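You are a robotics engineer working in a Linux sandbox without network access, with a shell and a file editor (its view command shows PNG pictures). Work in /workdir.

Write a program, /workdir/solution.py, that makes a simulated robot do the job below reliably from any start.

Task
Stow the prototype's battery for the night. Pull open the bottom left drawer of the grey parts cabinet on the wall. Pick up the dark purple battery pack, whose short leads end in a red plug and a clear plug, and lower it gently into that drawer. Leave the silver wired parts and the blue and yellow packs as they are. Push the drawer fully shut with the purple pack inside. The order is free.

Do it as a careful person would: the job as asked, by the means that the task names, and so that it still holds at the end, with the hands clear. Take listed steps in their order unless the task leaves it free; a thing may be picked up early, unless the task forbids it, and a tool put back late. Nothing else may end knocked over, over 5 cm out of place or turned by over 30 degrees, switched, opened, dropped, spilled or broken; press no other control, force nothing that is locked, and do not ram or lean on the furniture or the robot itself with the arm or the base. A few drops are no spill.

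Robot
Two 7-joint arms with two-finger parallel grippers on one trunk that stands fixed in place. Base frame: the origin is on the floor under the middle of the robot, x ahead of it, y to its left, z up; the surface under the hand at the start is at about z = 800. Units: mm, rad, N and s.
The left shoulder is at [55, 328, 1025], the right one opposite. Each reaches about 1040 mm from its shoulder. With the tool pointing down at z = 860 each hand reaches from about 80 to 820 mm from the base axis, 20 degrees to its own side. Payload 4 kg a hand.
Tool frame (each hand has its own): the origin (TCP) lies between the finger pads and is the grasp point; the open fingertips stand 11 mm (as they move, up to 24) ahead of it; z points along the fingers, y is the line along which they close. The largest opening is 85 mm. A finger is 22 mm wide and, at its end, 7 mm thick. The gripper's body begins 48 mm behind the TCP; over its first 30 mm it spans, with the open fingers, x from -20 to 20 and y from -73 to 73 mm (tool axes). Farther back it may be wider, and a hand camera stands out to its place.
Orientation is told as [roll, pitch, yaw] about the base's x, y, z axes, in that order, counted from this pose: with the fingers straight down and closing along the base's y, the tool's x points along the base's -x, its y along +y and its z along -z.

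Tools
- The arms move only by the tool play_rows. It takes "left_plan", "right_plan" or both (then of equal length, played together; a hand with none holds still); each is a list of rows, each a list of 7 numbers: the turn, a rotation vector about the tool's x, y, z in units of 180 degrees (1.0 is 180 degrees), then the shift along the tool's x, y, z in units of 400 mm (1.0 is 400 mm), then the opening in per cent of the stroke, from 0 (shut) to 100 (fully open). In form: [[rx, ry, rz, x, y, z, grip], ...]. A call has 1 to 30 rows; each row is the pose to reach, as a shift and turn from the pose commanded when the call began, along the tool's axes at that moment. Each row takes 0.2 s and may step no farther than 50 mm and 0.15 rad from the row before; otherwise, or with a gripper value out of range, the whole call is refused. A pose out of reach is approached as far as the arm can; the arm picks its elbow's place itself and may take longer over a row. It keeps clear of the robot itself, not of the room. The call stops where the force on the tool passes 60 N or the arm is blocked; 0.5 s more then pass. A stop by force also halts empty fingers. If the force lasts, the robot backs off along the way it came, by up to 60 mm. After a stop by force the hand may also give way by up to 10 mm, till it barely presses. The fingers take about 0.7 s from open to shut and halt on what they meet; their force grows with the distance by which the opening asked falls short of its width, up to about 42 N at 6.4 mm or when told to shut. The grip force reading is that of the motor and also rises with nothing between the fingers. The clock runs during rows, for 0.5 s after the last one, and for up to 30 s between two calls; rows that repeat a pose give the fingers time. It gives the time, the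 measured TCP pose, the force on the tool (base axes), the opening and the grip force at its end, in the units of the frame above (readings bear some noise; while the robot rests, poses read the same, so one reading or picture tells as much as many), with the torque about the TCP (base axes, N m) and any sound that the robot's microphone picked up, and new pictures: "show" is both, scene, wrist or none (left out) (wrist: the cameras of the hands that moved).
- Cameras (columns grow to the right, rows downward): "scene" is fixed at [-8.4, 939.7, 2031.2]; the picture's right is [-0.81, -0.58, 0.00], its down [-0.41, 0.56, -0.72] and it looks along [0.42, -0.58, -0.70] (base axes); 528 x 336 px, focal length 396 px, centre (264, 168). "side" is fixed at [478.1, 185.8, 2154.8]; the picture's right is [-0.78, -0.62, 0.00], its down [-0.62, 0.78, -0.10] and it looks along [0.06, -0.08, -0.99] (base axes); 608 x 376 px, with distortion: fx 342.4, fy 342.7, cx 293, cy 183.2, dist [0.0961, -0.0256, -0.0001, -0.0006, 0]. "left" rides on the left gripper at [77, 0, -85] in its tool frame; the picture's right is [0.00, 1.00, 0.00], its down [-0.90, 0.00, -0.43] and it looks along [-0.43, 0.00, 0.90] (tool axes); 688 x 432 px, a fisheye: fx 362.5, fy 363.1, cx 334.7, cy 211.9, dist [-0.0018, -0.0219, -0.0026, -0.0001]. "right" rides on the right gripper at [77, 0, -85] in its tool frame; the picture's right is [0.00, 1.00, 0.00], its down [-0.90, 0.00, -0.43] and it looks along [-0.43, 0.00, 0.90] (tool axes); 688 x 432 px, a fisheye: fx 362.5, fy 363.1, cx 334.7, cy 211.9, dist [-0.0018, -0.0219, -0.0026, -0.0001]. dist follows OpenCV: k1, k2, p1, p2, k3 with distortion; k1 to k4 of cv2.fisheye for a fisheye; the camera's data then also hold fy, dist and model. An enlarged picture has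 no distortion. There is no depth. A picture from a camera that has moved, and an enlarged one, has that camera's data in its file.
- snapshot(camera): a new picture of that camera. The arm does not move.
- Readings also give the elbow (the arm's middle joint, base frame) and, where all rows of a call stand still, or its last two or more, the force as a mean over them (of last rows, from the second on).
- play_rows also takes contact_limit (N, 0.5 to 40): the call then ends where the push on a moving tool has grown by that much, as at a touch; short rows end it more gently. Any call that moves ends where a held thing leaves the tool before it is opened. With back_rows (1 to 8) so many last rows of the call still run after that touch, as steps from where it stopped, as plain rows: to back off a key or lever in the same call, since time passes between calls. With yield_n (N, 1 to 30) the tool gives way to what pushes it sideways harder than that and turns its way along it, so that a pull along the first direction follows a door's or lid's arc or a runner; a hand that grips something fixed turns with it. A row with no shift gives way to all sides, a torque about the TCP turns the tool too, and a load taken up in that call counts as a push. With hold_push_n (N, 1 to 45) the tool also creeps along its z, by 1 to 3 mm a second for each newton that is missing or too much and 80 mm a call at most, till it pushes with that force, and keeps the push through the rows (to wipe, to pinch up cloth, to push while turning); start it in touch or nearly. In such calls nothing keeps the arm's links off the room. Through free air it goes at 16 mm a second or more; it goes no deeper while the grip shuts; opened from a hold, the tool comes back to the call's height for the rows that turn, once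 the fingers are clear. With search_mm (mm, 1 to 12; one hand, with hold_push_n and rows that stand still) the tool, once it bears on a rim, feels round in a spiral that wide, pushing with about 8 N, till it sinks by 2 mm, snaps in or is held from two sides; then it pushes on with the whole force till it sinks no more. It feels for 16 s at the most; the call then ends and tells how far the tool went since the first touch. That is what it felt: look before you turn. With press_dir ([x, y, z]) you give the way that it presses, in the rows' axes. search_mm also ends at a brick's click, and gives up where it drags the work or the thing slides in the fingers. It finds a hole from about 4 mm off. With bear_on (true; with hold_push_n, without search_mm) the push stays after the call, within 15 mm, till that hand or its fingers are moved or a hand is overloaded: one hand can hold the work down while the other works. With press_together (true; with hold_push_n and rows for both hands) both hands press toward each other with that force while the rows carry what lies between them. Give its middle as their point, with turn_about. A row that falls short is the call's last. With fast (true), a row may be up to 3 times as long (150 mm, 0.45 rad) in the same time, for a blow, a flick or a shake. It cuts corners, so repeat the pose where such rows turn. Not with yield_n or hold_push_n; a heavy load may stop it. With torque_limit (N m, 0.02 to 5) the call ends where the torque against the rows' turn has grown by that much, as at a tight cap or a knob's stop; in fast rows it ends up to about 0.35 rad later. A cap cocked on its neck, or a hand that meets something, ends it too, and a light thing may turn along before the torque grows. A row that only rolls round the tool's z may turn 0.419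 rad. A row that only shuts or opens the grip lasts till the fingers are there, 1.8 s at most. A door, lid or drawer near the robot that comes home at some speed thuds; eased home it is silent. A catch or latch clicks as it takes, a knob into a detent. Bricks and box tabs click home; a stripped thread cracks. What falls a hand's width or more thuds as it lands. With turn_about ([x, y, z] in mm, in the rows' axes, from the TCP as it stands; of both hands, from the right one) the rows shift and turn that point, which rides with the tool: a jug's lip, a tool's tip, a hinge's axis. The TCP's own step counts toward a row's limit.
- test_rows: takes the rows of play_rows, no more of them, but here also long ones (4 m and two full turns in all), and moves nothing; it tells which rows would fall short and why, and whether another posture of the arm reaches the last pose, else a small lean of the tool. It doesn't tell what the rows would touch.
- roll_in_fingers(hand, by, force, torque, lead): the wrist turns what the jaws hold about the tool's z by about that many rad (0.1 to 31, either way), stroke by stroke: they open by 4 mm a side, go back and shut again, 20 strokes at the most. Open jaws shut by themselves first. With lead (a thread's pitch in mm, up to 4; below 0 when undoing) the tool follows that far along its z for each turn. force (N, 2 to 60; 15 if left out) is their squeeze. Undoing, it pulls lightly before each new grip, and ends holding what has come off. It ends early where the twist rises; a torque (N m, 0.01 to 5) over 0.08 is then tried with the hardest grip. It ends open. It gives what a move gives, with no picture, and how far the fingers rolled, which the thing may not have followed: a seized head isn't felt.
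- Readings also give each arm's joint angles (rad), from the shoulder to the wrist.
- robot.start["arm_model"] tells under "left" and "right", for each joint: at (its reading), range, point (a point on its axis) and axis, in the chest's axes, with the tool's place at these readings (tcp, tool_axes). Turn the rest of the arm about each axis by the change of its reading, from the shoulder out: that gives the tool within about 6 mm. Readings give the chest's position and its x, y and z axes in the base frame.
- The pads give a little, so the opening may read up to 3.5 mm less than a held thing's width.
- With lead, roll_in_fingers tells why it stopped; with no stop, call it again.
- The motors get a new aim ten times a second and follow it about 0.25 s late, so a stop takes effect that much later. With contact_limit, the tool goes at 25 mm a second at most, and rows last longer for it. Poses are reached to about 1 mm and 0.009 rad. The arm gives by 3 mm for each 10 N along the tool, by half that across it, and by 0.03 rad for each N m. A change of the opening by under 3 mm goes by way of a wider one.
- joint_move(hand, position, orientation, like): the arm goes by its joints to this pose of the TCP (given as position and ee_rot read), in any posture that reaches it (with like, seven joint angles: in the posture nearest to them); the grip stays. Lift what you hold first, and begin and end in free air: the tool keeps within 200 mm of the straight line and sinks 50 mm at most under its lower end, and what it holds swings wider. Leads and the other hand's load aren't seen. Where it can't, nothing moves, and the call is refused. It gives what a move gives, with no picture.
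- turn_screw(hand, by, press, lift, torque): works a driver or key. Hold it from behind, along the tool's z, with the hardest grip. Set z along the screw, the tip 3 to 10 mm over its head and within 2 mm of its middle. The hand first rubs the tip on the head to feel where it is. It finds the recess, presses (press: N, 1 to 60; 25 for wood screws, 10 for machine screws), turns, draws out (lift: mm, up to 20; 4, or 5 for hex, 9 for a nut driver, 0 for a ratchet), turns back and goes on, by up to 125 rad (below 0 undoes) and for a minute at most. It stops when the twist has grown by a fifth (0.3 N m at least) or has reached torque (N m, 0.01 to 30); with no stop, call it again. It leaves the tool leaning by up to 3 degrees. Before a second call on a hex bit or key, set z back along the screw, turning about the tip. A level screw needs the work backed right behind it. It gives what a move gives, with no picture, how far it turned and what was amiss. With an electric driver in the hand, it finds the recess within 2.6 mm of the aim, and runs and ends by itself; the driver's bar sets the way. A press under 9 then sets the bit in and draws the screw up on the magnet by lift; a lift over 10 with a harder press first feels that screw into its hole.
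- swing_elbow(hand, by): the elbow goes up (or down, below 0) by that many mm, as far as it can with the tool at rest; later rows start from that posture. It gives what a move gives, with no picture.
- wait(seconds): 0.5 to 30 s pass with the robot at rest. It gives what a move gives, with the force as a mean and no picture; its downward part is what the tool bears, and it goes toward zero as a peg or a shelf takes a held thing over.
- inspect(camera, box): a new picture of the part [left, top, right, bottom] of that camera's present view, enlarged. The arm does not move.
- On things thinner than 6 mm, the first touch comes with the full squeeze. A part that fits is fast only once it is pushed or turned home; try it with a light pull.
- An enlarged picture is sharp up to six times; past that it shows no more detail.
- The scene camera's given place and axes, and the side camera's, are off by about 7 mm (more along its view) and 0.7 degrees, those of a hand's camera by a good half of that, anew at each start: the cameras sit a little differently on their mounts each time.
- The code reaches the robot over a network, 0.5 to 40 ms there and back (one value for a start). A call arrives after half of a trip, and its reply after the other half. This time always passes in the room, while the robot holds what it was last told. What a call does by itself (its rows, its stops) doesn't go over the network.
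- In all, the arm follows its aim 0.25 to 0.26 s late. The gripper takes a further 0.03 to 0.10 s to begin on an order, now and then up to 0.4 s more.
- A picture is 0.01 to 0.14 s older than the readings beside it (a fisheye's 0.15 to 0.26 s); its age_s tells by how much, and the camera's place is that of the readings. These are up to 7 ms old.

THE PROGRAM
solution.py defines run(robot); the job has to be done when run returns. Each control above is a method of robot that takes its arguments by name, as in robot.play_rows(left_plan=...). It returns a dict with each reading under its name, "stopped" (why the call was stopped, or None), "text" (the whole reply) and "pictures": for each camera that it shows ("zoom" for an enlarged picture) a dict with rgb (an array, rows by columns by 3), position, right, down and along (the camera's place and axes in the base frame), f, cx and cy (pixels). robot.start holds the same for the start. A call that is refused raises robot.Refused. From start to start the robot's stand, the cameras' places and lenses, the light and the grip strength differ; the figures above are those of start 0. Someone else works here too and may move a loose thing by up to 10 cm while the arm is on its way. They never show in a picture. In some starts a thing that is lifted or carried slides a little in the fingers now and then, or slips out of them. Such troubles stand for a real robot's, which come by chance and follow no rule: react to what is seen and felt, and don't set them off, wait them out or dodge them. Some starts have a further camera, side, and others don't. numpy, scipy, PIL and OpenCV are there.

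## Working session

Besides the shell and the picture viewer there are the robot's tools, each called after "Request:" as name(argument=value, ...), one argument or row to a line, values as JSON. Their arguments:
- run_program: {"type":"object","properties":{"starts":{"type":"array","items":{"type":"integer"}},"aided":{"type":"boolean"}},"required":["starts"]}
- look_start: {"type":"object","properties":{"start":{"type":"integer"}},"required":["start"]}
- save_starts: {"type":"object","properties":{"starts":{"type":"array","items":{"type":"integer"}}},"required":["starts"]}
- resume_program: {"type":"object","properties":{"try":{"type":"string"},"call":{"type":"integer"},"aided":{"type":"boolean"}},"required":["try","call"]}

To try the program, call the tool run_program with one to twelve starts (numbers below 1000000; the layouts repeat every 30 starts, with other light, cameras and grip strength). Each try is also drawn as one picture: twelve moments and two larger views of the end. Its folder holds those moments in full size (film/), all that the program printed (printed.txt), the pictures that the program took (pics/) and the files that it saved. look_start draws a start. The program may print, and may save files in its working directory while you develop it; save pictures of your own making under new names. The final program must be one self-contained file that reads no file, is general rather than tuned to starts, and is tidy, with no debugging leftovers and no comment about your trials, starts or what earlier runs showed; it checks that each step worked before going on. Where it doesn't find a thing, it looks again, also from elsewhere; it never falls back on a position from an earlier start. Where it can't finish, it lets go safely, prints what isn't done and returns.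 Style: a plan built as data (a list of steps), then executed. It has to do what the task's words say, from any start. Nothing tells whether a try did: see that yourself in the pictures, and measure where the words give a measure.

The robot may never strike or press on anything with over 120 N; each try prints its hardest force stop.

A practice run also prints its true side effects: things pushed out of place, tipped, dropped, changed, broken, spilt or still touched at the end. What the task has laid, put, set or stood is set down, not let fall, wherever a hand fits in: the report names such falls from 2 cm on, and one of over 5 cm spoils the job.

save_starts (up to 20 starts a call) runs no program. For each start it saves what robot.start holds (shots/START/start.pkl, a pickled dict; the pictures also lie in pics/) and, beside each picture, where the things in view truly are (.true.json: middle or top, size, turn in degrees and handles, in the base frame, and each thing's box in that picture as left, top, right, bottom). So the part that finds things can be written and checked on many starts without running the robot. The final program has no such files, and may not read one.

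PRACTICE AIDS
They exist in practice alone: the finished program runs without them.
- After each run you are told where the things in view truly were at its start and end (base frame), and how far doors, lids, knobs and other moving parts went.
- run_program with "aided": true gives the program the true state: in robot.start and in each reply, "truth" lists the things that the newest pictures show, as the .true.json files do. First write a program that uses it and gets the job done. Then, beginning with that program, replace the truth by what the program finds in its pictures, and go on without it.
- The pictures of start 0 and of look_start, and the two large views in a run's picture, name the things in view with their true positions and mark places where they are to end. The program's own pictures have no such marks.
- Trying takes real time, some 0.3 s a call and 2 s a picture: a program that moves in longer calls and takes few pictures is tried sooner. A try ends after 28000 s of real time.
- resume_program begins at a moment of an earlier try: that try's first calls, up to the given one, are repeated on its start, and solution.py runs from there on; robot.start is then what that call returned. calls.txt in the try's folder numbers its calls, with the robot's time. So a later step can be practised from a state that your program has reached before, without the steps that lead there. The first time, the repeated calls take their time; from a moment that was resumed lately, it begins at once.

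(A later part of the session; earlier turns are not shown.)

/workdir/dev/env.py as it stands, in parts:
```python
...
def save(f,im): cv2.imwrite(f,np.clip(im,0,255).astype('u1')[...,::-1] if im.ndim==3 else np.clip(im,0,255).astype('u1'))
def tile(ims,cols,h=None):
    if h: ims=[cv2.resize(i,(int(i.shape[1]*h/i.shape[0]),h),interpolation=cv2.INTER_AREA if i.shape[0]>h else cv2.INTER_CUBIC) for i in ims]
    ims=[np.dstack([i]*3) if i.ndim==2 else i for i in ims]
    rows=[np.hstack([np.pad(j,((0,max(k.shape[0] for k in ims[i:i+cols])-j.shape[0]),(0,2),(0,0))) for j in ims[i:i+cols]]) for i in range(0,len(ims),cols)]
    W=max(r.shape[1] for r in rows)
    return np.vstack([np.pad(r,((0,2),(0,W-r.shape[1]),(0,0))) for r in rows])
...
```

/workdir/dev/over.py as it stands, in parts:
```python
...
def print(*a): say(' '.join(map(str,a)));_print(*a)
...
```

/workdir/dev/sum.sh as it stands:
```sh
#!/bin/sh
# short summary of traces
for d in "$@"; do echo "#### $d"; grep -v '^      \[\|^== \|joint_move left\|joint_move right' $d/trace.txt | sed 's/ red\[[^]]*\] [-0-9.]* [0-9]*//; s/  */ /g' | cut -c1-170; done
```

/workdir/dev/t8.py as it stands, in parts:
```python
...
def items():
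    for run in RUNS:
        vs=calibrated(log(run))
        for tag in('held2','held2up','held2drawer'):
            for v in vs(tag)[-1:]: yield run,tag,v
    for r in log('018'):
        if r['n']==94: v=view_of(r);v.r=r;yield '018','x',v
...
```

```bash
cd /workdir && cat dev/over.py dev/scen_flat.py dev/env.py dev/resume_head.py; dev/sum.sh runs/023*
```

```text
# ======== development overlay
import pickle,time
LOG=[];NAMES=('purple battery pack','red battery plug','clear balance plug','bottom left parts cabinet drawer')
class Spy:
    def __init__(s,r): s.r=r;s.start=r.start;s.Refused=r.Refused;s.fresh={};s.n=0;s.step='';s.t=0
    def __getattr__(s,k):
        f=getattr(s.r,k)
        def g(**kw):
            try: o=f(**kw)
            except s.Refused as e: say(f'   [{s.n}] refused {k}: {e}');raise
            s.n+=1;s.t=o.get('time',s.t)
            if o.get('truth'): s.fresh={t['name']:t for t in o['truth'] if t['name'] in NAMES}
            if o.get('stopped') and 'as was asked' not in o['stopped']: say(f'   [{s.n}] stopped: '+o['stopped'][:80])
            if k=='test_rows':
                if 'every row' not in o['text']: say(f'   [{s.n}] test_rows: '+o['text'][:200])
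            elif k not in('inspect','snapshot'):
                if k=='joint_move': say(f"   [{s.n}] joint_move {kw['hand']} {np.round(kw['position'])} {np.array(o[kw['hand']+'_joint angles'])}")
                for h in('left','right'):
                    if h+'_plan' in kw: say(f"      [{s.n}] {h[0]} {np.array(o[h+'_position'])} w{o[h+'_gripper_width']} F{np.array(o[h+'_ft_force'])} q{np.array(o[h+'_joint angles'])} el{o[h+'_elbow'][2]} {'STOP' if o['stopped'] else ''}")
                for l in o['text'].split('\n'):
                    if not l.startswith(('left_','right_','time','chest','left joints','right joints','stopped')): say(f'   [{s.n}] '+l[:200])
            return o
        return g
TRACE=open('trace.txt','w')
def say(t): TRACE.write(t+'\n');TRACE.flush()
def tp():
    return ' '.join(f"{n[:3]}{np.array(t.get('centre')).astype(int)} {t.get('yaw')} {t.get('tilt')}" if n[0]!='b' else f"D{t.get('now')}" for n,t in SPY.fresh.items())
def ps(p): return 'None' if p is None else f"{p.face.name}{p.middle} {np.degrees(np.arctan2(p.nose[1],p.nose[0])):.1f} t{p.tilt:.0f}"
def wrap_view(name):
    f=getattr(Hand,name)
    def g(h,*a):
        v=f(h,*a);d=dict(v.__dict__);d['rgb']=cv2.imencode('.png',v.rgb.astype('u1'))[1].tobytes()
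        LOG.append(dict(tag=SPY.step,n=SPY.n,hand=h.name,pos=h.pos,rot=h.rot,width=h.width,view=d,truth=dict(SPY.fresh),args=a));return v
    setattr(Hand,name,g)
wrap_view('look');wrap_view('zoom')
_fp,_fh,_rf,_att,_run,_print=fit_pack,slide_in_hand,refine_face,attempt,run,print
def fit_pack(v,g):
    p=_fp(v,g);say(f' fit_pack {g} -> {ps(p)} m{p and face_match(v,p.face,p.top,p.axes) or 0:.2f} | {tp()}');return p
def slide_in_hand(v,h):
    p,c=_fh(v,h);say(f' held {ps(h)} -> slide {p} c{c:.2f} | {tp()} {SPY.fresh.get(NAMES[0],{}).get("foot_top_z")}');return p,c
def refine_face(v,f,t,a,free):
    o=_rf(v,f,t,a,free)
    if len(free)<6: say(f' last look {ps(Pack(o[0]-o[1][:,2]*f.height/2,o[1],f))} m{o[2]:.2f} | {tp()}')
    return o
_sf=Hand.set_fingers
def set_fingers(h,w):
    if SPY.step=='lower_pack' and PEEK: h.zoom(h.pos,60);say(f' before fingers {w:.1f}: {tp()} {SPY.fresh.get(NAMES[0],{}).get("foot_top_z")}')
    _sf(h,w)
Hand.set_fingers=set_fingers;PEEK=True
def print(*a): say(' '.join(map(str,a)));_print(*a)
def attempt(robot,goal,action,*a):
    SPY.step=action.__name__;say(f'== [{SPY.n}] {SPY.t}s {goal}');r=_att(robot,goal,action,*a)
    if a and action.__name__ in('find_drawer','open_drawer') and a[0].drawer: d=a[0].drawer;say(f' drawer {d.front} {np.degrees(d.inward[1]):.2f} {d.out:.1f}')
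    return r
def run(robot):
    global SPY
    np.set_printoptions(precision=1,suppress=True);SPY=Spy(robot)
    try: _run(SPY)
    finally: pickle.dump(LOG,open('log.pkl','wb'))

# scenario: the pack is laid flat and stowed flat
_pt=Job.plan_transfer
def plan_transfer(job):
    grip,target,roll=_pt(job);job.tries_at_standing=3
    if grip.name=='ends' and job.pack.middle[2]>830:
        for yaw in(-140,-160,-120,170):
            p=Pack(np.array([370,400,811.]),turn(UP,yaw),FRONT)
            if job.feasible(grip.approach(p)) and job.feasible(stowing_grip(FRONT).approach(p)): return grip,p,np.eye(3)
    return grip,target,roll
Job.plan_transfer=plan_transfer
import pickle,glob,sys,time
import numpy as np
np.set_printoptions(precision=2,suppress=True,linewidth=170)
for f in sorted(glob.glob('/workdir/src/*.py')): exec(compile(open(f).read(),f,'exec'))
def start(s): return pickle.load(open(f'/workdir/shots/{s}/start.pkl','rb'))
def view_of(r):
    v=View.__new__(View);v.__dict__.update(r['view']);v.rgb=cv2.imdecode(np.frombuffer(v.rgb,'u1'),1).astype('f4');return v
def log(run): return pickle.load(open(glob.glob(f'/workdir/runs/{run}*/log.pkl')[0],'rb'))
def save(f,im): cv2.imwrite(f,np.clip(im,0,255).astype('u1')[...,::-1] if im.ndim==3 else np.clip(im,0,255).astype('u1'))
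def tile(ims,cols,h=None):
    if h: ims=[cv2.resize(i,(int(i.shape[1]*h/i.shape[0]),h),interpolation=cv2.INTER_AREA if i.shape[0]>h else cv2.INTER_CUBIC) for i in ims]
    ims=[np.dstack([i]*3) if i.ndim==2 else i for i in ims]
    rows=[np.hstack([np.pad(j,((0,max(k.shape[0] for k in ims[i:i+cols])-j.shape[0]),(0,2),(0,0))) for j in ims[i:i+cols]]) for i in range(0,len(ims),cols)]
    W=max(r.shape[1] for r in rows)
    return np.vstack([np.pad(r,((0,2),(0,W-r.shape[1]),(0,0))) for r in rows])
class H_: pass
def calibrated(L):
    """views of a log with the camera offsets applied"""
    off={}
    for r in L:
        if r['tag']=='start':
            h=H_();h.pos,h.rot=r['pos'],r['rot'];off[r['hand']]=camera_offset(h,view_of(r))[0]
    def vs(tag,sl=slice(None)):
        out=[]
        for r in [r for r in L if r['tag']==tag][sl]:
            v=view_of(r);v.position=v.position+r['rot']@off[r['hand']];v.r=r;out.append(v)
        return out
    return vs
RUNS=['011','012_start1','012_start3','012_start4','012_start5']+[f'016_start{i}' for i in range(6,12)]

def patch_start(robot,s):
    d=pickle.load(open(f'/workdir/shots/{s%30}/start.pkl','rb'))
    st=dict(robot.start)
    print('has',[k for k in ('arm_model','pictures','chest axes') if st.get(k)])
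    hands=[]
    class R: pass
    r=R();r.start=d
    for n in('left','right'):
        h=Hand(r,n);h.robot=robot;h._read(st);h.asked_width=h.width;hands.append(h)
    return hands
#### runs/023_start24
 drawer [ 878.7 75.8 1105.8] 0.09 0.0
 fit_pack [618. 616. 856.] -> front[622. 606.6 843.6] -86.7 t0 m0.85 | D0.0 pur[619 605 843] -88.0 0
 last look front[620.9 604.9 843.6] -86.2 t0 m0.90 | D0.0 pur[619 605 843] -88.0 0 cle[616 676 848] -151.0 86
 drawer [ 881.1 75.8 1105.8] 0.05 124.9
 fit_pack [355. 300. 814.] -> spine[353.2 300.5 814.1] -123.7 t0 m0.50 | D124.8 pur[352 302 814] -124.0 90 cle[397 358 814] -125.0 64
 last look spine[352.8 301.4 814.1] -122.8 t0 m0.46 | D124.8 pur[352 302 814] -124.0 90 cle[397 358 814] -125.0 64
 held spine[ 776.6 73.5 1185.7] -20.0 t18 -> slide [ 2.6 -1. 2.5] c0.75 | D124.7 pur[ 778 73 1185] -21.0 91 cle[ 717 103 1208] -20.0 46 [1162.0, 1208.0]
 before fingers 22.0: D124.8 pur[ 843 75 1094] -21.0 91 cle[ 782 105 1116] -20.0 47 [1072.0, 1117.0]
 fit_pack [ 836.2 75.8 1095.8] -> spine[ 842.1 75.9 1085.5] -23.7 t0 m0.41 | D124.8 pur[ 838 75 1086] -25.0 90 cle[ 775 109 1085] -24.0 64
 [103] heard: click
The purple pack is in the bottom left drawer, and the drawer is shut.
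#### runs/023_start25
 drawer [ 878.5 76.9 1106.1] -0.59 0.0
 fit_pack [614. 616. 856.] -> front[618.8 606.9 843.1] -87.0 t0 m0.90 | D0.0 pur[619 605 843] -88.0 0
 last look front[619.1 606.9 843.1] -86.5 t0 m0.87 | D0.0 pur[619 605 843] -88.0 0 cle[616 676 848] -151.0 86
 drawer [ 881.3 76.9 1106.1] 0.05 125.1
 fit_pack [365. 340. 814.] -> spine[366.5 343.4 814.1] -124.2 t0 m0.49 | D124.8 pur[365 343 814] -124.0 90 cle[410 398 814] -124.0 64
 last look spine[367. 343.7 814.1] -124.0 t0 m0.52 | D124.8 pur[365 343 814] -124.0 90 cle[410 398 814] -124.0 64
 held spine[ 779.7 74.7 1186.8] -20.1 t18 -> slide [ 3.7 -1.3 0. ] c0.75 | D124.8 pur[ 783 74 1186] -21.0 90 cle[ 721 103 1208] -20.0 46 [1162.0, 1209.0]
 before fingers 22.0: D124.7 pur[ 844 74 1096] -20.0 90 cle[ 783 103 1118] -20.0 46 [1073.0, 1119.0]
 fit_pack [ 836.2 76.9 1096.1] -> spine[ 837. 74.2 1086. ] -21.8 t0 m0.46 | D124.7 pur[ 837 72 1086] -23.0 89 cle[ 773 105 1086] -24.0 64
 [103] heard: click
The purple pack is in the bottom left drawer, and the drawer is shut.
```

```bash
cd /workdir && ls runs/023_start24; cat runs/023_start24/printed.txt | head -30; grep -c joint_move runs/023_start24/trace.txt; grep -i refus runs/023*/trace.txt | head; tail -3 runs/023_start24/calls.txt
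```

```text
calls.txt
film
film.png
log.pkl
pics
printed.txt
solution.py
trace.txt
The purple pack is in the bottom left drawer, and the drawer is shut.
23
113 229.4 s joint_move
114 235.2 s joint_move
115 236.3 s play_rows
```

View /workdir/runs/023_start24/film.png

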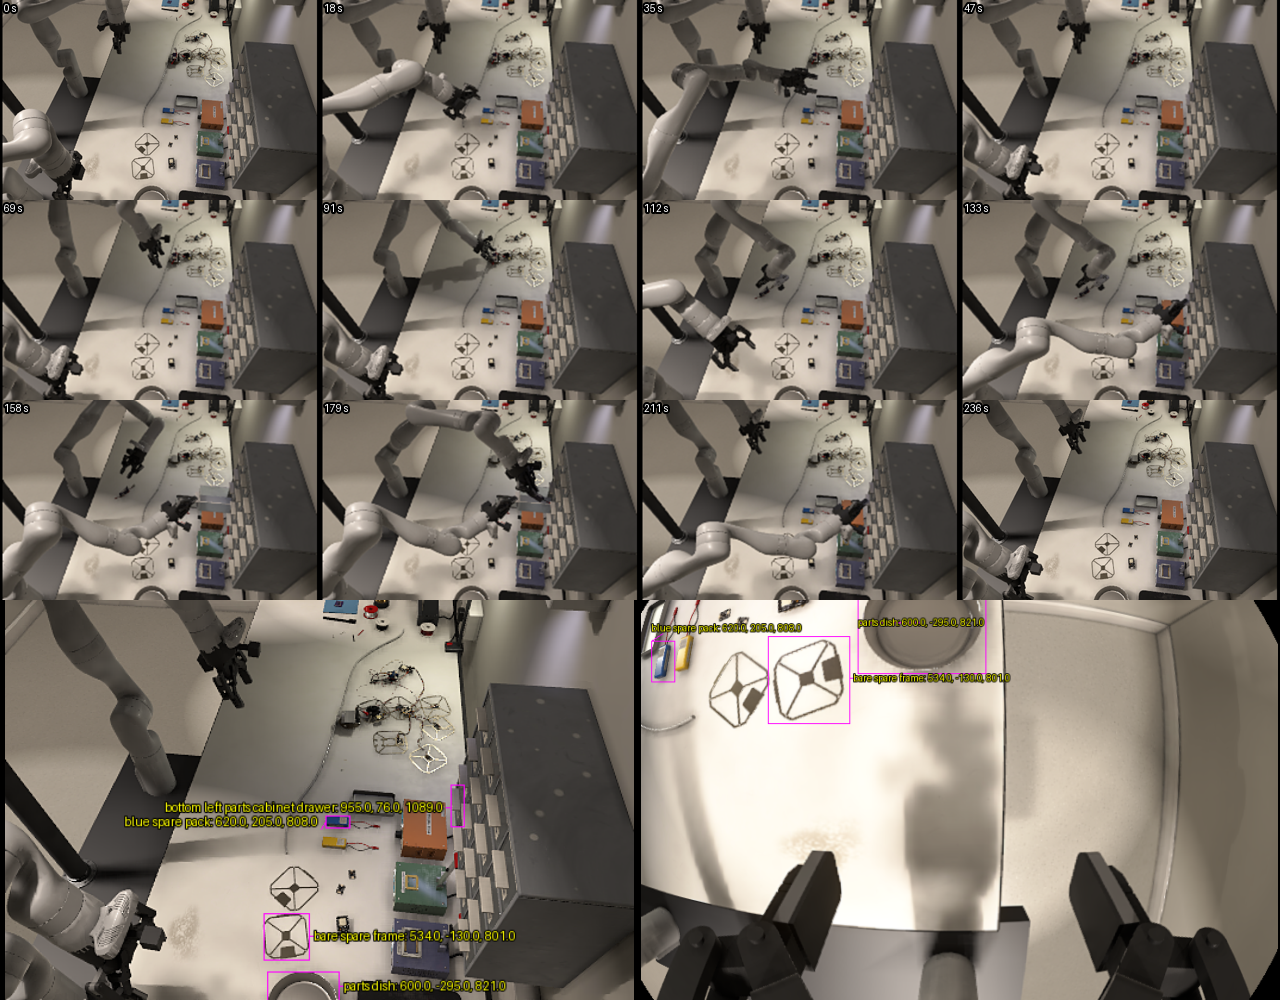

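```bash
cd /workdir && grep -h "joint_move\|^==" runs/023_start24/trace.txt
```

```text
== [0] 0s check the hand cameras
== [2] 0s find the bottom left drawer
   [3] joint_move right [ 454. -232. 1131.] [-0.1  0.2 -1.   1.8  0.9  1.4  1.9]
   [4] joint_move right [ 535. -128. 1133.] [ 0.7  0.1 -0.1  2.1  1.6  0.7  1.1]
   [9] joint_move right [ 566.  -11. 1124.] [-0.1  0.4 -1.   1.5  0.8  0.9  1.2]
   [10] joint_move right [ 598.    5. 1118.] [-0.6  0.8 -1.4  1.7  0.8  0.3  0.2]
   [11] joint_move right [ 630.   20. 1111.] [-0.3  0.6 -1.   1.9  0.1 -0.4 -0.5]
   [12] joint_move right [ 662.   35. 1104.] [ 0.9  0.8 -0.   1.6 -1.2 -1.3 -0.8]
== [17] 32.8s take the right hand back
   [19] joint_move right [ 581.   20. 1108.] [ 0.6  0.6 -0.4  2.1 -0.8 -1.4 -0.9]
   [20] joint_move right [ 512.  -98. 1115.] [-0.1  0.1 -0.6  2.4 -0.  -0.6 -0.9]
   [21] joint_move right [ 374. -335. 1129.] [-0.1 -0.3 -0.   1.9 -0.   1.2  0. ]
== [22] 48.1s find the purple pack
   [23] joint_move left [ 399.  301. 1090.] [ 0.1 -0.2 -0.   2.   0.1  0.9 -0.1]
   [26] joint_move left [ 399.  581. 1090.] [-0.9  0.1  0.   1.8 -0.4  1.1  1. ]
   [29] joint_move left [ 589.  581. 1090.] [-0.6  0.4  0.   1.3 -0.3  1.1  0.6]
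   [32] joint_move left [ 569.  301. 1090.] [ 0.   0.2 -0.1  1.6  0.1  0.9 -0.1]
   [35] joint_move left [ 583.  672. 1030.] [-0.6  0.6  0.   1.1 -0.   1.2  0.1]
== [41] 78.5s stand the pack on a clear patch
== [55] 107.0s pull the drawer open
   [56] joint_move right [ 441. -238. 1123.] [ 0.4 -0.1 -0.3  1.9  0.7  1.  -1.4]
   [57] joint_move right [ 509. -141. 1117.] [ 0.7 -0.1  0.   2.2  1.3  0.4 -2.2]
   [58] joint_move right [ 576.  -44. 1111.] [ 0.1  0.2 -0.1  1.9  1.7 -0.4 -2.7]
   [59] joint_move right [ 644.   52. 1106.] [ 0.4  0.6 -0.1  2.   0.4 -1.  -1.8]
== [66] 139.8s see how the pack stands
   [68] joint_move left [ 412.  267. 1030.] [-0.7  0.4 -1.   1.7  0.1  1.3  1.9]
== [74] 151.5s pick the pack up
== [81] 165.8s lower the pack into the drawer
== [92] 189.0s see that the pack lies inside
== [99] 200.5s take the left hand clear
   [100] joint_move left [ 374.  335. 1130.] [-0.  -0.3 -0.   1.9 -0.   1.2  0. ]
== [101] 203.7s push the drawer shut
== [106] 216.8s see that the drawer is shut
== [110] 221.4s take the right hand clear
   [112] joint_move right [ 581.   17. 1111.] [ 0.7  0.6 -0.4  2.1 -0.8 -1.3 -0.9]
   [113] joint_move right [ 512. -100. 1117.] [-0.1  0.  -0.6  2.4 -0.  -0.6 -1. ]
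   [114] joint_move right [ 374. -335. 1129.] [-0.  -0.3 -0.   1.9 -0.   1.2  0. ]
```

```bash
cd /workdir && cat src/*.py > solution.py && python -c "import solution"
```

```text
(no output)
```

Request:
run_program(
  starts=[26,27,28,29],
)

```text
start 26: the program ran to its end; ended at 237 s after 114 calls; force stops 0; side effects: none; picture: runs/024_start26/film.png
truly, at the start (base frame, mm): bottom left parts cabinet drawer middle [955.0, 76.0, 1089.0], slid to 0.0 (shut 0.0, open 125.0); purple battery pack middle [619.0, 605.0, 843.0], turned -88.0 degrees; bottom left parts cabinet drawer inside top [956.0, 76.0, 1072.0], turned -90.0 degrees; parts dish middle [600.0, -295.0, 821.0], turned -90.0 degrees; bare spare frame middle [534.0, -130.0, 801.0], turned -20.0 degrees; red battery plug middle [608.0, 541.0, 846.0], turned 162.0 degrees; blue spare pack middle [620.0, 205.0, 808.0], turned 0.0 degrees
truly, at the end (base frame, mm): bottom left parts cabinet drawer middle [955.0, 76.0, 1089.0], slid to 0.0 (shut 0.0, open 125.0); purple battery pack middle [961.0, 72.0, 1086.0], turned -25.0 degrees; parts dish middle [600.0, -295.0, 821.0], turned -90.0 degrees; bare spare frame middle [534.0, -130.0, 801.0], turned -20.0 degrees; blue spare pack middle [620.0, 205.0, 808.0], turned 0.0 degrees
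truly, parts that move: bottom left parts cabinet drawer slides from 0 (shut) to 125 (open) mm: 0 at the start, 0 to 124.8 on the way, 0 at the end; parts scale tare button slides from 0 (shut) to 2 (open) mm: -0 at the start, -0 to -0 on the way, -0 at the end; programmer press arm turns from 0 (shut) to 100 (open) degrees: 100 at the start, 100 to 100 on the way, 100 at the end; third third parts cabinet drawer slides from 0 (shut) to 125 (open) mm: 0 at the start, 0 to 0 on the way, 0 at the end; bottom third parts cabinet drawer slides from 0 (shut) to 125 (open) mm: 0 at the start, 0 to 0 on the way, 0 at the end; programmer start key slides from 0 (shut) to 2 (open) mm: -0 at the start, -0 to -0 on the way, -0 at the end; sensor tester start key slides from 0 (shut) to 2 (open) mm: -0 at the start, -0 to -0 on the way, -0 at the end; sensor tester press arm turns from 0 (shut) to 100 (open) degrees: 100 at the start, 100 to 100 on the way, 100 at the end
The purple pack is in the bottom left drawer, and the drawer is shut.

start 27: the program ran to its end; ended at 218 s after 109 calls; force stops 0; side effects: none; picture: runs/024_start27/film.png
truly, at the start (base frame, mm): bottom left parts cabinet drawer middle [955.0, 76.0, 1089.0], slid to 0.0 (shut 0.0, open 125.0); purple battery pack middle [619.0, 605.0, 843.0], turned -88.0 degrees; bottom left parts cabinet drawer inside top [956.0, 76.0, 1072.0], turned -90.0 degrees; parts dish middle [600.0, -295.0, 821.0], turned -90.0 degrees; bare spare frame middle [534.0, -130.0, 801.0], turned -20.0 degrees; red battery plug middle [608.0, 541.0, 846.0], turned 162.0 degrees; blue spare pack middle [620.0, 205.0, 808.0], turned 0.0 degrees
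truly, at the end (base frame, mm): bottom left parts cabinet drawer middle [915.0, 76.0, 1089.0], slid to 39.9 (shut 0.0, open 125.0); purple battery pack middle [913.0, 71.0, 1082.0], turned -44.0 degrees; bottom left parts cabinet drawer inside top [917.0, 76.0, 1072.0], turned -90.0 degrees; black sleeved pack cable middle [878.0, 84.0, 1076.0]; red balance lead middle [882.0, 105.0, 1077.0]; clear balance plug middle [873.0, 130.0, 1077.0], turned 0.0 degrees; black balance lead middle [883.0, 108.0, 1077.0]; black balance lead middle [884.0, 109.0, 1075.0]; black balance lead middle [885.0, 109.0, 1078.0]; spare distance sensor middle [904.0, -21.0, 1074.0], turned -90.0 degrees; black pack lead middle [931.0, 78.0, 1083.0]; red pack lead middle [931.0, 79.0, 1084.0]; spare bus hub board middle [956.0, 75.0, 1147.0], turned 0.0 degrees; third left parts cabinet drawer middle [955.0, 76.0, 1162.0], slid to 0.0 (shut 0.0, open 125.0); sensor tester press arm middle [896.0, 15.0, 936.0], turned to 100.0 degrees (shut 0.0, open 100.0); bottom second parts cabinet drawer middle [955.0, -21.0, 1089.0], slid to 0.0 (shut 0.0, open 125.0)
truly, parts that move: bottom left parts cabinet drawer slides from 0 (shut) to 125 (open) mm: 0 at the start, 0 to 124.8 on the way, 39.9 at the end; parts scale tare button slides from 0 (shut) to 2 (open) mm: -0 at the start, -0 to -0 on the way, -0 at the end; programmer start key slides from 0 (shut) to 2 (open) mm: -0 at the start, -0 to -0 on the way, -0 at the end; programmer press arm turns from 0 (shut) to 100 (open) degrees: 100 at the start, 100 to 100 on the way, 100 at the end; third third parts cabinet drawer slides from 0 (shut) to 125 (open) mm: 0 at the start, 0 to 0 on the way, 0 at the end; bottom third parts cabinet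 drawer slides from 0 (shut) to 125 (open) mm: 0 at the start, 0 to 0 on the way, 0 at the end; third right parts cabinet drawer slides from 0 (shut) to 125 (open) mm: 0 at the start, 0 to 0 on the way, 0 at the end; second third parts cabinet drawer slides from 0 (shut) to 125 (open) mm: 0 at the start, 0 to 0 on the way, 0 at the end
Could not push the drawer shut: the drawer is still 44.6 mm open.
Could not push the drawer shut: the drawer is still 43.4 mm open.
Could not push the drawer shut: the drawer is still 39.8 mm open.
Not done: push the drawer shut; see that the drawer is shut; take the right hand clear.

start 28: the program ran to its end; ended at 236 s after 114 calls; force stops 0; side effects: none; picture: runs/024_start28/film.png
truly, at the start (base frame, mm): bottom left parts cabinet drawer middle [955.0, 76.0, 1089.0], slid to 0.0 (shut 0.0, open 125.0); purple battery pack middle [619.0, 605.0, 843.0], turned -88.0 degrees; bottom left parts cabinet drawer inside top [956.0, 76.0, 1072.0], turned -90.0 degrees; parts dish middle [600.0, -295.0, 821.0], turned -90.0 degrees; bare spare frame middle [534.0, -130.0, 801.0], turned -20.0 degrees; red battery plug middle [608.0, 541.0, 846.0], turned 162.0 degrees; blue spare pack middle [620.0, 205.0, 808.0], turned 0.0 degrees
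truly, at the end (base frame, mm): bottom left parts cabinet drawer middle [955.0, 76.0, 1089.0], slid to 0.0 (shut 0.0, open 125.0); purple battery pack middle [960.0, 75.0, 1086.0], turned -21.0 degrees; parts dish middle [600.0, -295.0, 821.0], turned -90.0 degrees; bare spare frame middle [534.0, -130.0, 801.0], turned -20.0 degrees; blue spare pack middle [620.0, 205.0, 808.0], turned 0.0 degrees
truly, parts that move: bottom left parts cabinet drawer slides from 0 (shut) to 125 (open) mm: 0 at the start, 0 to 124.8 on the way, 0 at the end; parts scale tare button slides from 0 (shut) to 2 (open) mm: -0 at the start, -0 to -0 on the way, -0 at the end; programmer start key slides from 0 (shut) to 2 (open) mm: -0 at the start, -0 to -0 on the way, -0 at the end; programmer press arm turns from 0 (shut) to 100 (open) degrees: 100 at the start, 100 to 100 on the way, 100 at the end; third third parts cabinet drawer slides from 0 (shut) to 125 (open) mm: 0 at the start, 0 to 0 on the way, 0 at the end; bottom third parts cabinet drawer slides from 0 (shut) to 125 (open) mm: 0 at the start, 0 to 0 on the way, 0 at the end; sensor tester start key slides from 0 (shut) to 2 (open) mm: -0 at the start, -0 to -0 on the way, -0 at the end; sensor tester press arm turns from 0 (shut) to 100 (open) degrees: 100 at the start, 100 to 100 on the way, 100 at the end
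The purple pack is in the bottom left drawer, and the drawer is shut.

start 29: the program ran to its end; ended at 237 s after 114 calls; force stops 0; side effects: none; picture: runs/024_start29/film.png
truly, at the start (base frame, mm): bottom left parts cabinet drawer middle [955.0, 76.0, 1089.0], slid to 0.0 (shut 0.0, open 125.0); purple battery pack middle [619.0, 605.0, 843.0], turned -88.0 degrees; parts dish middle [600.0, -295.0, 821.0], turned -90.0 degrees; bare spare frame middle [534.0, -130.0, 801.0], turned -20.0 degrees; red battery plug middle [608.0, 541.0, 846.0], turned 162.0 degrees; blue spare pack middle [620.0, 205.0, 808.0], turned 0.0 degrees
truly, at the end (base frame, mm): bottom left parts cabinet drawer middle [955.0, 76.0, 1089.0], slid to 0.0 (shut 0.0, open 125.0); purple battery pack middle [958.0, 69.0, 1086.0], turned -27.0 degrees; parts dish middle [600.0, -295.0, 821.0], turned -90.0 degrees; bare spare frame middle [534.0, -130.0, 801.0], turned -20.0 degrees; blue spare pack middle [620.0, 205.0, 808.0], turned 0.0 degrees
truly, parts that move: bottom left parts cabinet drawer slides from 0 (shut) to 125 (open) mm: 0 at the start, 0 to 124.8 on the way, 0 at the end; parts scale tare button slides from 0 (shut) to 2 (open) mm: -0 at the start, -0 to -0 on the way, -0 at the end; programmer start key slides from 0 (shut) to 2 (open) mm: -0 at the start, -0 to -0 on the way, -0 at the end; programmer press arm turns from 0 (shut) to 100 (open) degrees: 100 at the start, 100 to 100 on the way, 100 at the end; third third parts cabinet drawer slides from 0 (shut) to 125 (open) mm: 0 at the start, 0 to 0 on the way, 0 at the end; bottom third parts cabinet drawer slides from 0 (shut) to 125 (open) mm: 0 at the start, 0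 to 0 on the way, 0 at the end; third right parts cabinet drawer slides from 0 (shut) to 125 (open) mm: 0 at the start, 0 to 0 on the way, 0 at the end; bottom right parts cabinet drawer slides from 0 (shut) to 125 (open) mm: 0 at the start, 0 to 0 on the way, 0 at the end
The purple pack is in the bottom left drawer, and the drawer is shut.
```

View /workdir/runs/024_start27/film.png

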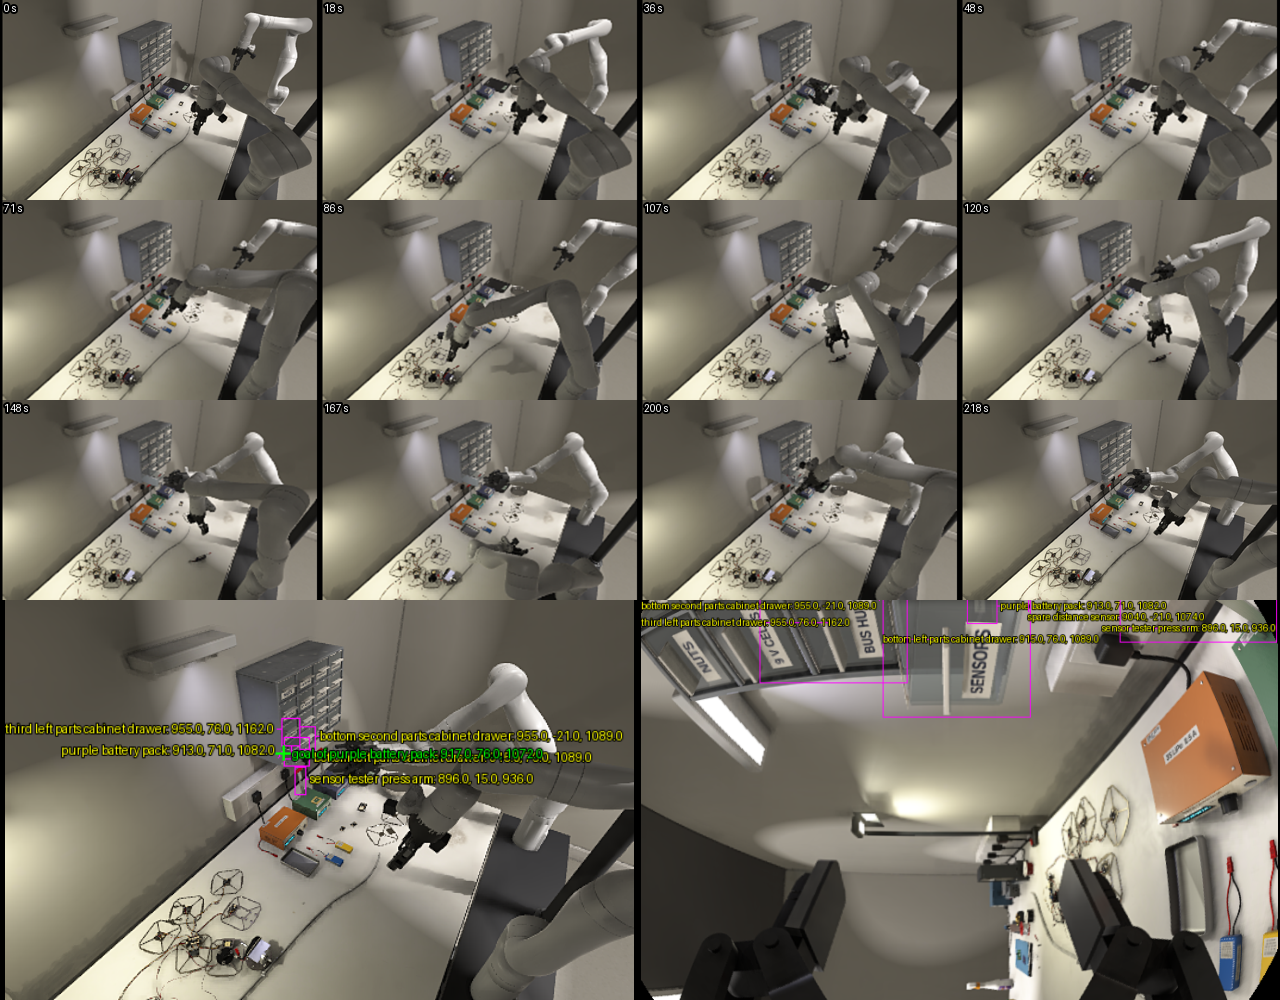

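```bash
cd /workdir && ls runs/024_start27/pics | grep -v json | tail -12; tail -30 runs/024_start27/calls.txt
```

```text
048_zoom.png
050_zoom.png
052_zoom.png
057_zoom.png
090_zoom.png
092_zoom.png
094_zoom.png
099_zoom.png
107_zoom.png
117_zoom.png
119_zoom.png
121_zoom.png
80 164.7 s play_rows
81 167.1 s play_rows
82 167.1 s test_rows
83 171.6 s play_rows
84 174.6 s play_rows
85 174.6 s inspect
86 178.2 s play_rows
87 180.7 s play_rows
88 182.9 s play_rows
89 186.5 s play_rows
90 188.0 s play_rows
91 190.0 s play_rows
92 191.7 s play_rows
93 191.7 s inspect
94 193.1 s play_rows
95 193.1 s inspect
96 194.4 s play_rows
97 194.5 s inspect
98 200.1 s play_rows
99 202.2 s joint_move
100 203.3 s play_rows
101 207.4 s play_rows
102 208.4 s play_rows
103 209.3 s play_rows
104 210.4 s play_rows
105 211.3 s play_rows
106 212.7 s play_rows
107 214.9 s play_rows
108 216.7 s play_rows
109 218.0 s play_rows
```

```bash
cd /workdir && python - <<'E'
exec(open('dev/env.py').read())
ims=[cv2.imread(f'runs/024_start27/pics/{n}_zoom.png')[...,::-1] for n in('107','117','119','121')]
print([i.shape for i in ims])
save('view/a.png',tile(ims,2,640))
E
```

```text
[(688, 688, 3), (688, 688, 3), (688, 688, 3), (688, 688, 3)]
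```

View /workdir/view/a.png

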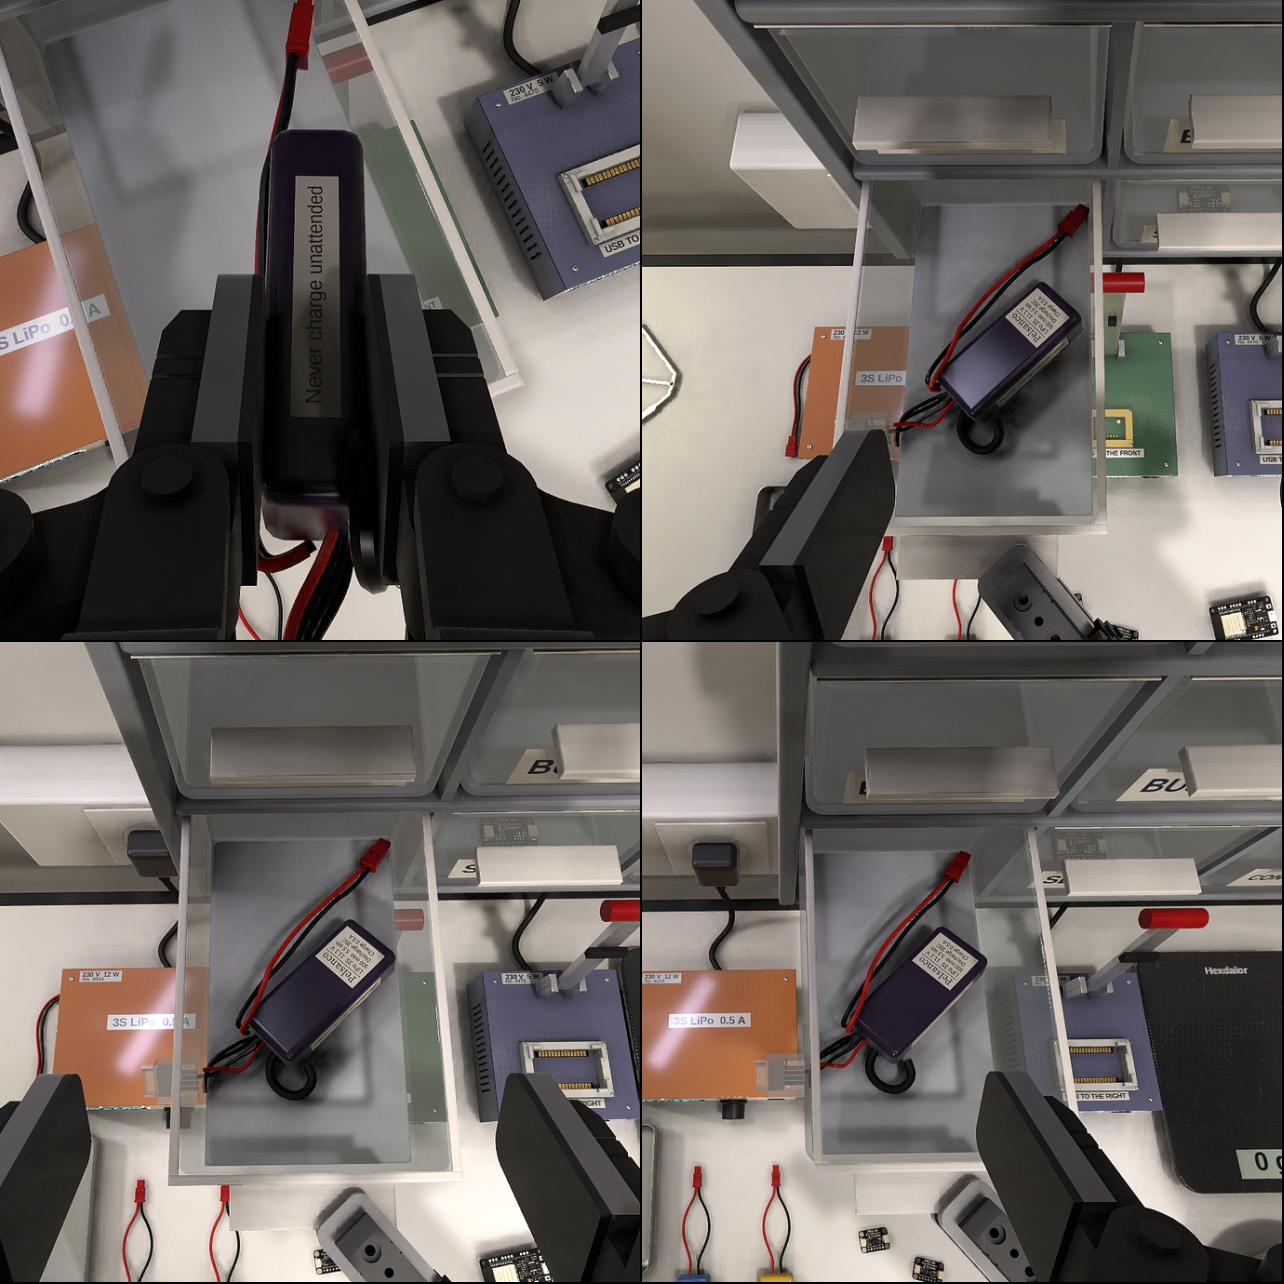

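```bash
cd /workdir && cp solution.py dev/baseline_024.py && cat > dev/r1.py <<'E'
import numpy as np
NAMES=('purple battery pack','red battery plug','clear balance plug','black sleeved pack cable')
def show(tag,o):
    print(tag,'pos',o['left_position'],'rot',o['left_ee_rot'],'w',o['left_gripper_width'],'F',o['left_ft_force'])
    for t in o.get('truth') or []:
        if t['name'] in NAMES: print('    ',{k:v for k,v in t.items() if k not in('box','boxes')})
def run(robot):
    show('start',robot.start)
    o=robot.snapshot(camera='left');p=robot.wait(seconds=0.5);show('snap',{**p,'truth':o.get('truth')})
    robot.snapshot(camera='right')
    o=robot.play_rows(left_plan=[[0,0,0,0,0,0,100*22/85]]*4,show='both');show('open',o)
    robot.snapshot(camera='right')
    o=robot.play_rows(left_plan=[[0,0,0,0,0,0,100*22/85]]*4,show='both');show('open2',o)
E
cp dev/r1.py solution.py
```

```text
(no output)
```

Request:
resume_program(
  try="024_start27",
  call=89,
  aided=true,
)

```text
start 27: the program ran to its end; ended at 190 s after 6 calls; force stops 0; side effects: cabinet drawer1 is still touched; picture: runs/025_start27/film.png
truly, at the start (base frame, mm): bottom left parts cabinet drawer middle [955.0, 76.0, 1089.0], slid to 0.0 (shut 0.0, open 125.0); purple battery pack middle [619.0, 605.0, 843.0], turned -88.0 degrees; bottom left parts cabinet drawer inside top [956.0, 76.0, 1072.0], turned -90.0 degrees; parts dish middle [600.0, -295.0, 821.0], turned -90.0 degrees; bare spare frame middle [534.0, -130.0, 801.0], turned -20.0 degrees; red battery plug middle [608.0, 541.0, 846.0], turned 162.0 degrees; blue spare pack middle [620.0, 205.0, 808.0], turned 0.0 degrees
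truly, at the end (base frame, mm): bottom left parts cabinet drawer middle [830.0, 76.0, 1089.0], slid to 124.8 (shut 0.0, open 125.0); purple battery pack middle [835.0, 71.0, 1086.0], turned -22.0 degrees; bottom left parts cabinet drawer inside top [832.0, 76.0, 1072.0], turned -90.0 degrees; black sleeved pack cable middle [800.0, 75.0, 1099.0]; black pack lead middle [845.0, 76.0, 1079.0]; red pack lead middle [845.0, 77.0, 1079.0]; red balance lead middle [793.0, 90.0, 1082.0]; black balance lead middle [793.0, 90.0, 1080.0]; black balance lead middle [792.0, 90.0, 1078.0]; black balance lead middle [791.0, 89.0, 1077.0]; clear balance plug middle [771.0, 104.0, 1086.0], turned -24.0 degrees; red battery plug middle [895.0, 49.0, 1093.0], turned 169.0 degrees; spare bus hub board middle [956.0, 75.0, 1147.0], turned 0.0 degrees; third left parts cabinet drawer middle [955.0, 76.0, 1162.0], slid to 0.0 (shut 0.0, open 125.0); spare distance sensor middle [904.0, -21.0, 1074.0], turned -90.0 degrees; bottom second parts cabinet drawer middle [955.0, -21.0, 1089.0], slid to 0.0 (shut 0.0, open 125.0)
truly, parts that move: bottom left parts cabinet drawer slides from 0 (shut) to 125 (open) mm: 0 at the start, 0 to 124.8 on the way, 124.8 at the end; parts scale tare button slides from 0 (shut) to 2 (open) mm: -0 at the start, -0 to -0 on the way, -0 at the end; programmer start key slides from 0 (shut) to 2 (open) mm: -0 at the start, -0 to -0 on the way, -0 at the end; programmer press arm turns from 0 (shut) to 100 (open) degrees: 100 at the start, 100 to 100 on the way, 100 at the end; third third parts cabinet drawer slides from 0 (shut) to 125 (open) mm: 0 at the start, 0 to 0 on the way, 0 at the end; bottom third parts cabinet drawer slides from 0 (shut) to 125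 (open) mm: 0 at the start, 0 to 0 on the way, 0 at the end; third right parts cabinet drawer slides from 0 (shut) to 125 (open) mm: 0 at the start, 0 to 0 on the way, 0 at the end; second third parts cabinet drawer slides from 0 (shut) to 125 (open) mm: 0 at the start, 0 to 0 on the way, 0 at the end
tre': [779.0, 103.0, 1116.0], 'size': [18.0, 7.0, 21.0], 'yaw': -20.0, 'tilt': 47, 'foot_top_z': [1102.0, 1130.0]}
     {'name': 'red battery plug', 'centre': [897.0, 49.0, 1075.0], 'size': [7.0, 4.0, 18.0], 'yaw': -73.0, 'tilt': 86, 'foot_top_z': [1071.0, 1080.0]}
snap pos [826.6, 78.8, 1124.3] rot [0.003, 0.721, 2.789] w 16.1 F [-0.5, -0.2, 0.2]
     {'name': 'purple battery pack', 'centre': [841.0, 73.0, 1095.0], 'size': [63.0, 28.0, 16.0], 'yaw': -21.0, 'tilt': 91, 'foot_top_z': [1072.0, 1117.0]}
     {'name': 'black sleeved pack cable', 'centre': [812.0, 77.0, 1118.0], 'corners': [[821.0, 75.0, 1117.0], [804.0, 79.0, 1117.0], [804.0, 78.0, 1113.0], [821.0, 75.0, 1121.0]], 'top_z': 1126.0}
     {'name': 'clear balance plug', 'centre': [779.0, 103.0, 1116.0], 'size': [18.0, 7.0, 21.0], 'yaw': -20.0, 'tilt': 47, 'foot_top_z': [1102.0, 1130.0]}
     {'name': 'red battery plug', 'centre': [897.0, 49.0, 1075.0], 'size': [7.0, 4.0, 18.0], 'yaw': -74.0, 'tilt': 86, 'foot_top_z': [1071.0, 1080.0]}
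open pos [826.2, 77.8, 1124.1] rot [-0.004, 0.714, 2.784] w 21.4 F [0.0, -1.1, -0.4]
     {'name': 'purple battery pack', 'centre': [834.0, 71.0, 1086.0], 'size': [63.0, 28.0, 16.0], 'yaw': -23.0, 'tilt': 90, 'foot_top_z': [1072.0, 1100.0]}
     {'name': 'black sleeved pack cable', 'centre': [800.0, 76.0, 1099.0], 'corners': [[809.0, 76.0, 1101.0], [809.0, 76.0, 1101.0], [793.0, 76.0, 1096.0], [793.0, 76.0, 1100.0]], 'top_z': 1108.0}
     {'name': 'clear balance plug', 'centre': [771.0, 105.0, 1086.0], 'size': [18.0, 7.0, 21.0], 'yaw': -25.0, 'tilt': 64, 'foot_top_z': [1073.0, 1099.0]}
     {'name': 'red battery plug', 'centre': [895.0, 49.0, 1094.0], 'size': [7.0, 4.0, 18.0], 'yaw': 167.0, 'tilt': 105, 'foot_top_z': [1088.0, 1099.0]}
open2 pos [826.2, 77.7, 1124.0] rot [-0.004, 0.714, 2.784] w 21.4 F [-0.6, -0.1, 0.4]
     {'name': 'purple battery pack', 'centre': [835.0, 71.0, 1086.0], 'size': [63.0, 28.0, 16.0], 'yaw': -22.0, 'tilt': 89, 'foot_top_z': [1072.0, 1100.0]}
     {'name': 'black sleeved pack cable', 'centre': [800.0, 75.0, 1099.0], 'corners': [[809.0, 76.0, 1101.0], [809.0, 76.0, 1101.0], [793.0, 75.0, 1096.0], [793.0, 75.0, 1100.0]], 'top_z': 1108.0}
     {'name': 'clear balance plug', 'centre': [771.0, 104.0, 1086.0], 'size': [18.0, 7.0, 21.0], 'yaw': -24.0, 'tilt': 64, 'foot_top_z': [1073.0, 1099.0]}
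     {'name': 'red battery plug', 'centre': [895.0, 49.0, 1093.0], 'size': [7.0, 4.0, 18.0], 'yaw': 169.0, 'tilt': 104, 'foot_top_z': [1087.0, 1099.0]}
```

```bash
cd /workdir && cat > dev/r1.py <<'E'
import numpy as np
NAMES=('purple battery pack','red battery plug','clear balance plug')
def show(tag,o,q=None):
    print(tag,o['time'],'pos',o['left_position'],'w',o['left_gripper_width'],'F',o['left_ft_force'],' | '.join(f"{t['name'][:3]} {t['centre']} {t['yaw']} {t['tilt']}" for t in (q or o).get('truth') or [] if t['name'] in NAMES))
def run(robot):
    show('start',robot.start)
    for i in range(5):
        o=robot.wait(seconds=0.5);q=robot.snapshot(camera='left');show('wait',o,q)
E
cp dev/r1.py solution.py
```

```text
(no output)
```

Request:
resume_program(
  try="024_start27",
  call=91,
  aided=true,
)

```text
start 27: the program ran to its end; ended at 195 s after 10 calls; force stops 0; side effects: cabinet drawer1 is still touched; picture: runs/026_start27/film.png
truly, at the start (base frame, mm): bottom left parts cabinet drawer middle [955.0, 76.0, 1089.0], slid to 0.0 (shut 0.0, open 125.0); purple battery pack middle [619.0, 605.0, 843.0], turned -88.0 degrees; bottom left parts cabinet drawer inside top [956.0, 76.0, 1072.0], turned -90.0 degrees; parts dish middle [600.0, -295.0, 821.0], turned -90.0 degrees; bare spare frame middle [534.0, -130.0, 801.0], turned -20.0 degrees; red battery plug middle [608.0, 541.0, 846.0], turned 162.0 degrees; blue spare pack middle [620.0, 205.0, 808.0], turned 0.0 degrees
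truly, at the end (base frame, mm): bottom left parts cabinet drawer middle [830.0, 76.0, 1089.0], slid to 124.8 (shut 0.0, open 125.0); purple battery pack middle [836.0, 75.0, 1086.0], turned -23.0 degrees; bottom left parts cabinet drawer inside top [832.0, 76.0, 1072.0], turned -90.0 degrees; black sleeved pack cable middle [802.0, 80.0, 1099.0]; clear balance plug middle [773.0, 108.0, 1086.0], turned -23.0 degrees; black balance lead middle [793.0, 93.0, 1076.0]; black balance lead middle [794.0, 94.0, 1078.0]; black balance lead middle [795.0, 94.0, 1080.0]; red balance lead middle [795.0, 94.0, 1082.0]; black pack lead middle [846.0, 79.0, 1079.0]; red pack lead middle [847.0, 80.0, 1079.0]; red battery plug middle [896.0, 51.0, 1093.0], turned 165.0 degrees; third left parts cabinet drawer middle [955.0, 76.0, 1162.0], slid to 0.0 (shut 0.0, open 125.0); second left parts cabinet drawer middle [955.0, 76.0, 1235.0], slid to 0.0 (shut 0.0, open 125.0); block battery middle [956.0, 75.0, 1242.0], turned -90.0 degrees; spare distance sensor middle [904.0, -21.0, 1074.0], turned -90.0 degrees
truly, parts that move: bottom left parts cabinet drawer slides from 0 (shut) to 125 (open) mm: 0 at the start, 0 to 124.8 on the way, 124.8 at the end; third left parts cabinet drawer slides from 0 (shut) to 125 (open) mm: 0 at the start, 0 to 0 on the way, 0 at the end; bottom second parts cabinet drawer slides from 0 (shut) to 125 (open) mm: 0 at the start, 0 to 0 on the way, 0 at the end; third second parts cabinet drawer slides from 0 (shut) to 125 (open) mm: 0 at the start, 0 to 0 on the way, 0 at the end; second left parts cabinet drawer slides from 0 (shut) to 125 (open) mm: 0 at the start, 0 to 0 on the way, 0 at the end
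start 189.3 pos [811.5, 78.0, 1169.7] w 21.4 F [-0.2, 0.0, 0.1] pur [836.0, 75.0, 1086.0] -24.0 90 | cle [773.0, 109.0, 1085.0] -23.0 64 | red [896.0, 51.0, 1093.0] 166.0 104
wait 190.4 pos [811.6, 78.0, 1169.3] w 21.4 F [0.6, 0.0, -0.9] pur [836.0, 75.0, 1086.0] -24.0 90 | cle [773.0, 109.0, 1085.0] -23.0 65 | red [896.0, 51.0, 1093.0] 166.0 104
wait 191.4 pos [811.6, 78.0, 1169.4] w 21.4 F [0.1, -1.2, -0.4] pur [836.0, 75.0, 1086.0] -24.0 90 | cle [773.0, 109.0, 1085.0] -24.0 65 | red [896.0, 51.0, 1093.0] 165.0 104
wait 192.5 pos [811.6, 78.0, 1169.3] w 21.4 F [-0.3, 0.0, -0.3] pur [836.0, 75.0, 1086.0] -24.0 90 | cle [773.0, 109.0, 1085.0] -24.0 65 | red [896.0, 51.0, 1093.0] 165.0 104
wait 193.6 pos [811.6, 78.0, 1169.4] w 21.4 F [-0.2, -0.1, -0.3] pur [836.0, 75.0, 1086.0] -23.0 90 | cle [773.0, 108.0, 1086.0] -23.0 64 | red [896.0, 51.0, 1093.0] 165.0 104
wait 194.6 pos [811.6, 78.0, 1169.4] w 21.4 F [0.3, 0.3, -1.2] pur [836.0, 75.0, 1086.0] -23.0 90 | cle [773.0, 108.0, 1086.0] -23.0 65 | red [896.0, 51.0, 1093.0] 165.0 104
```

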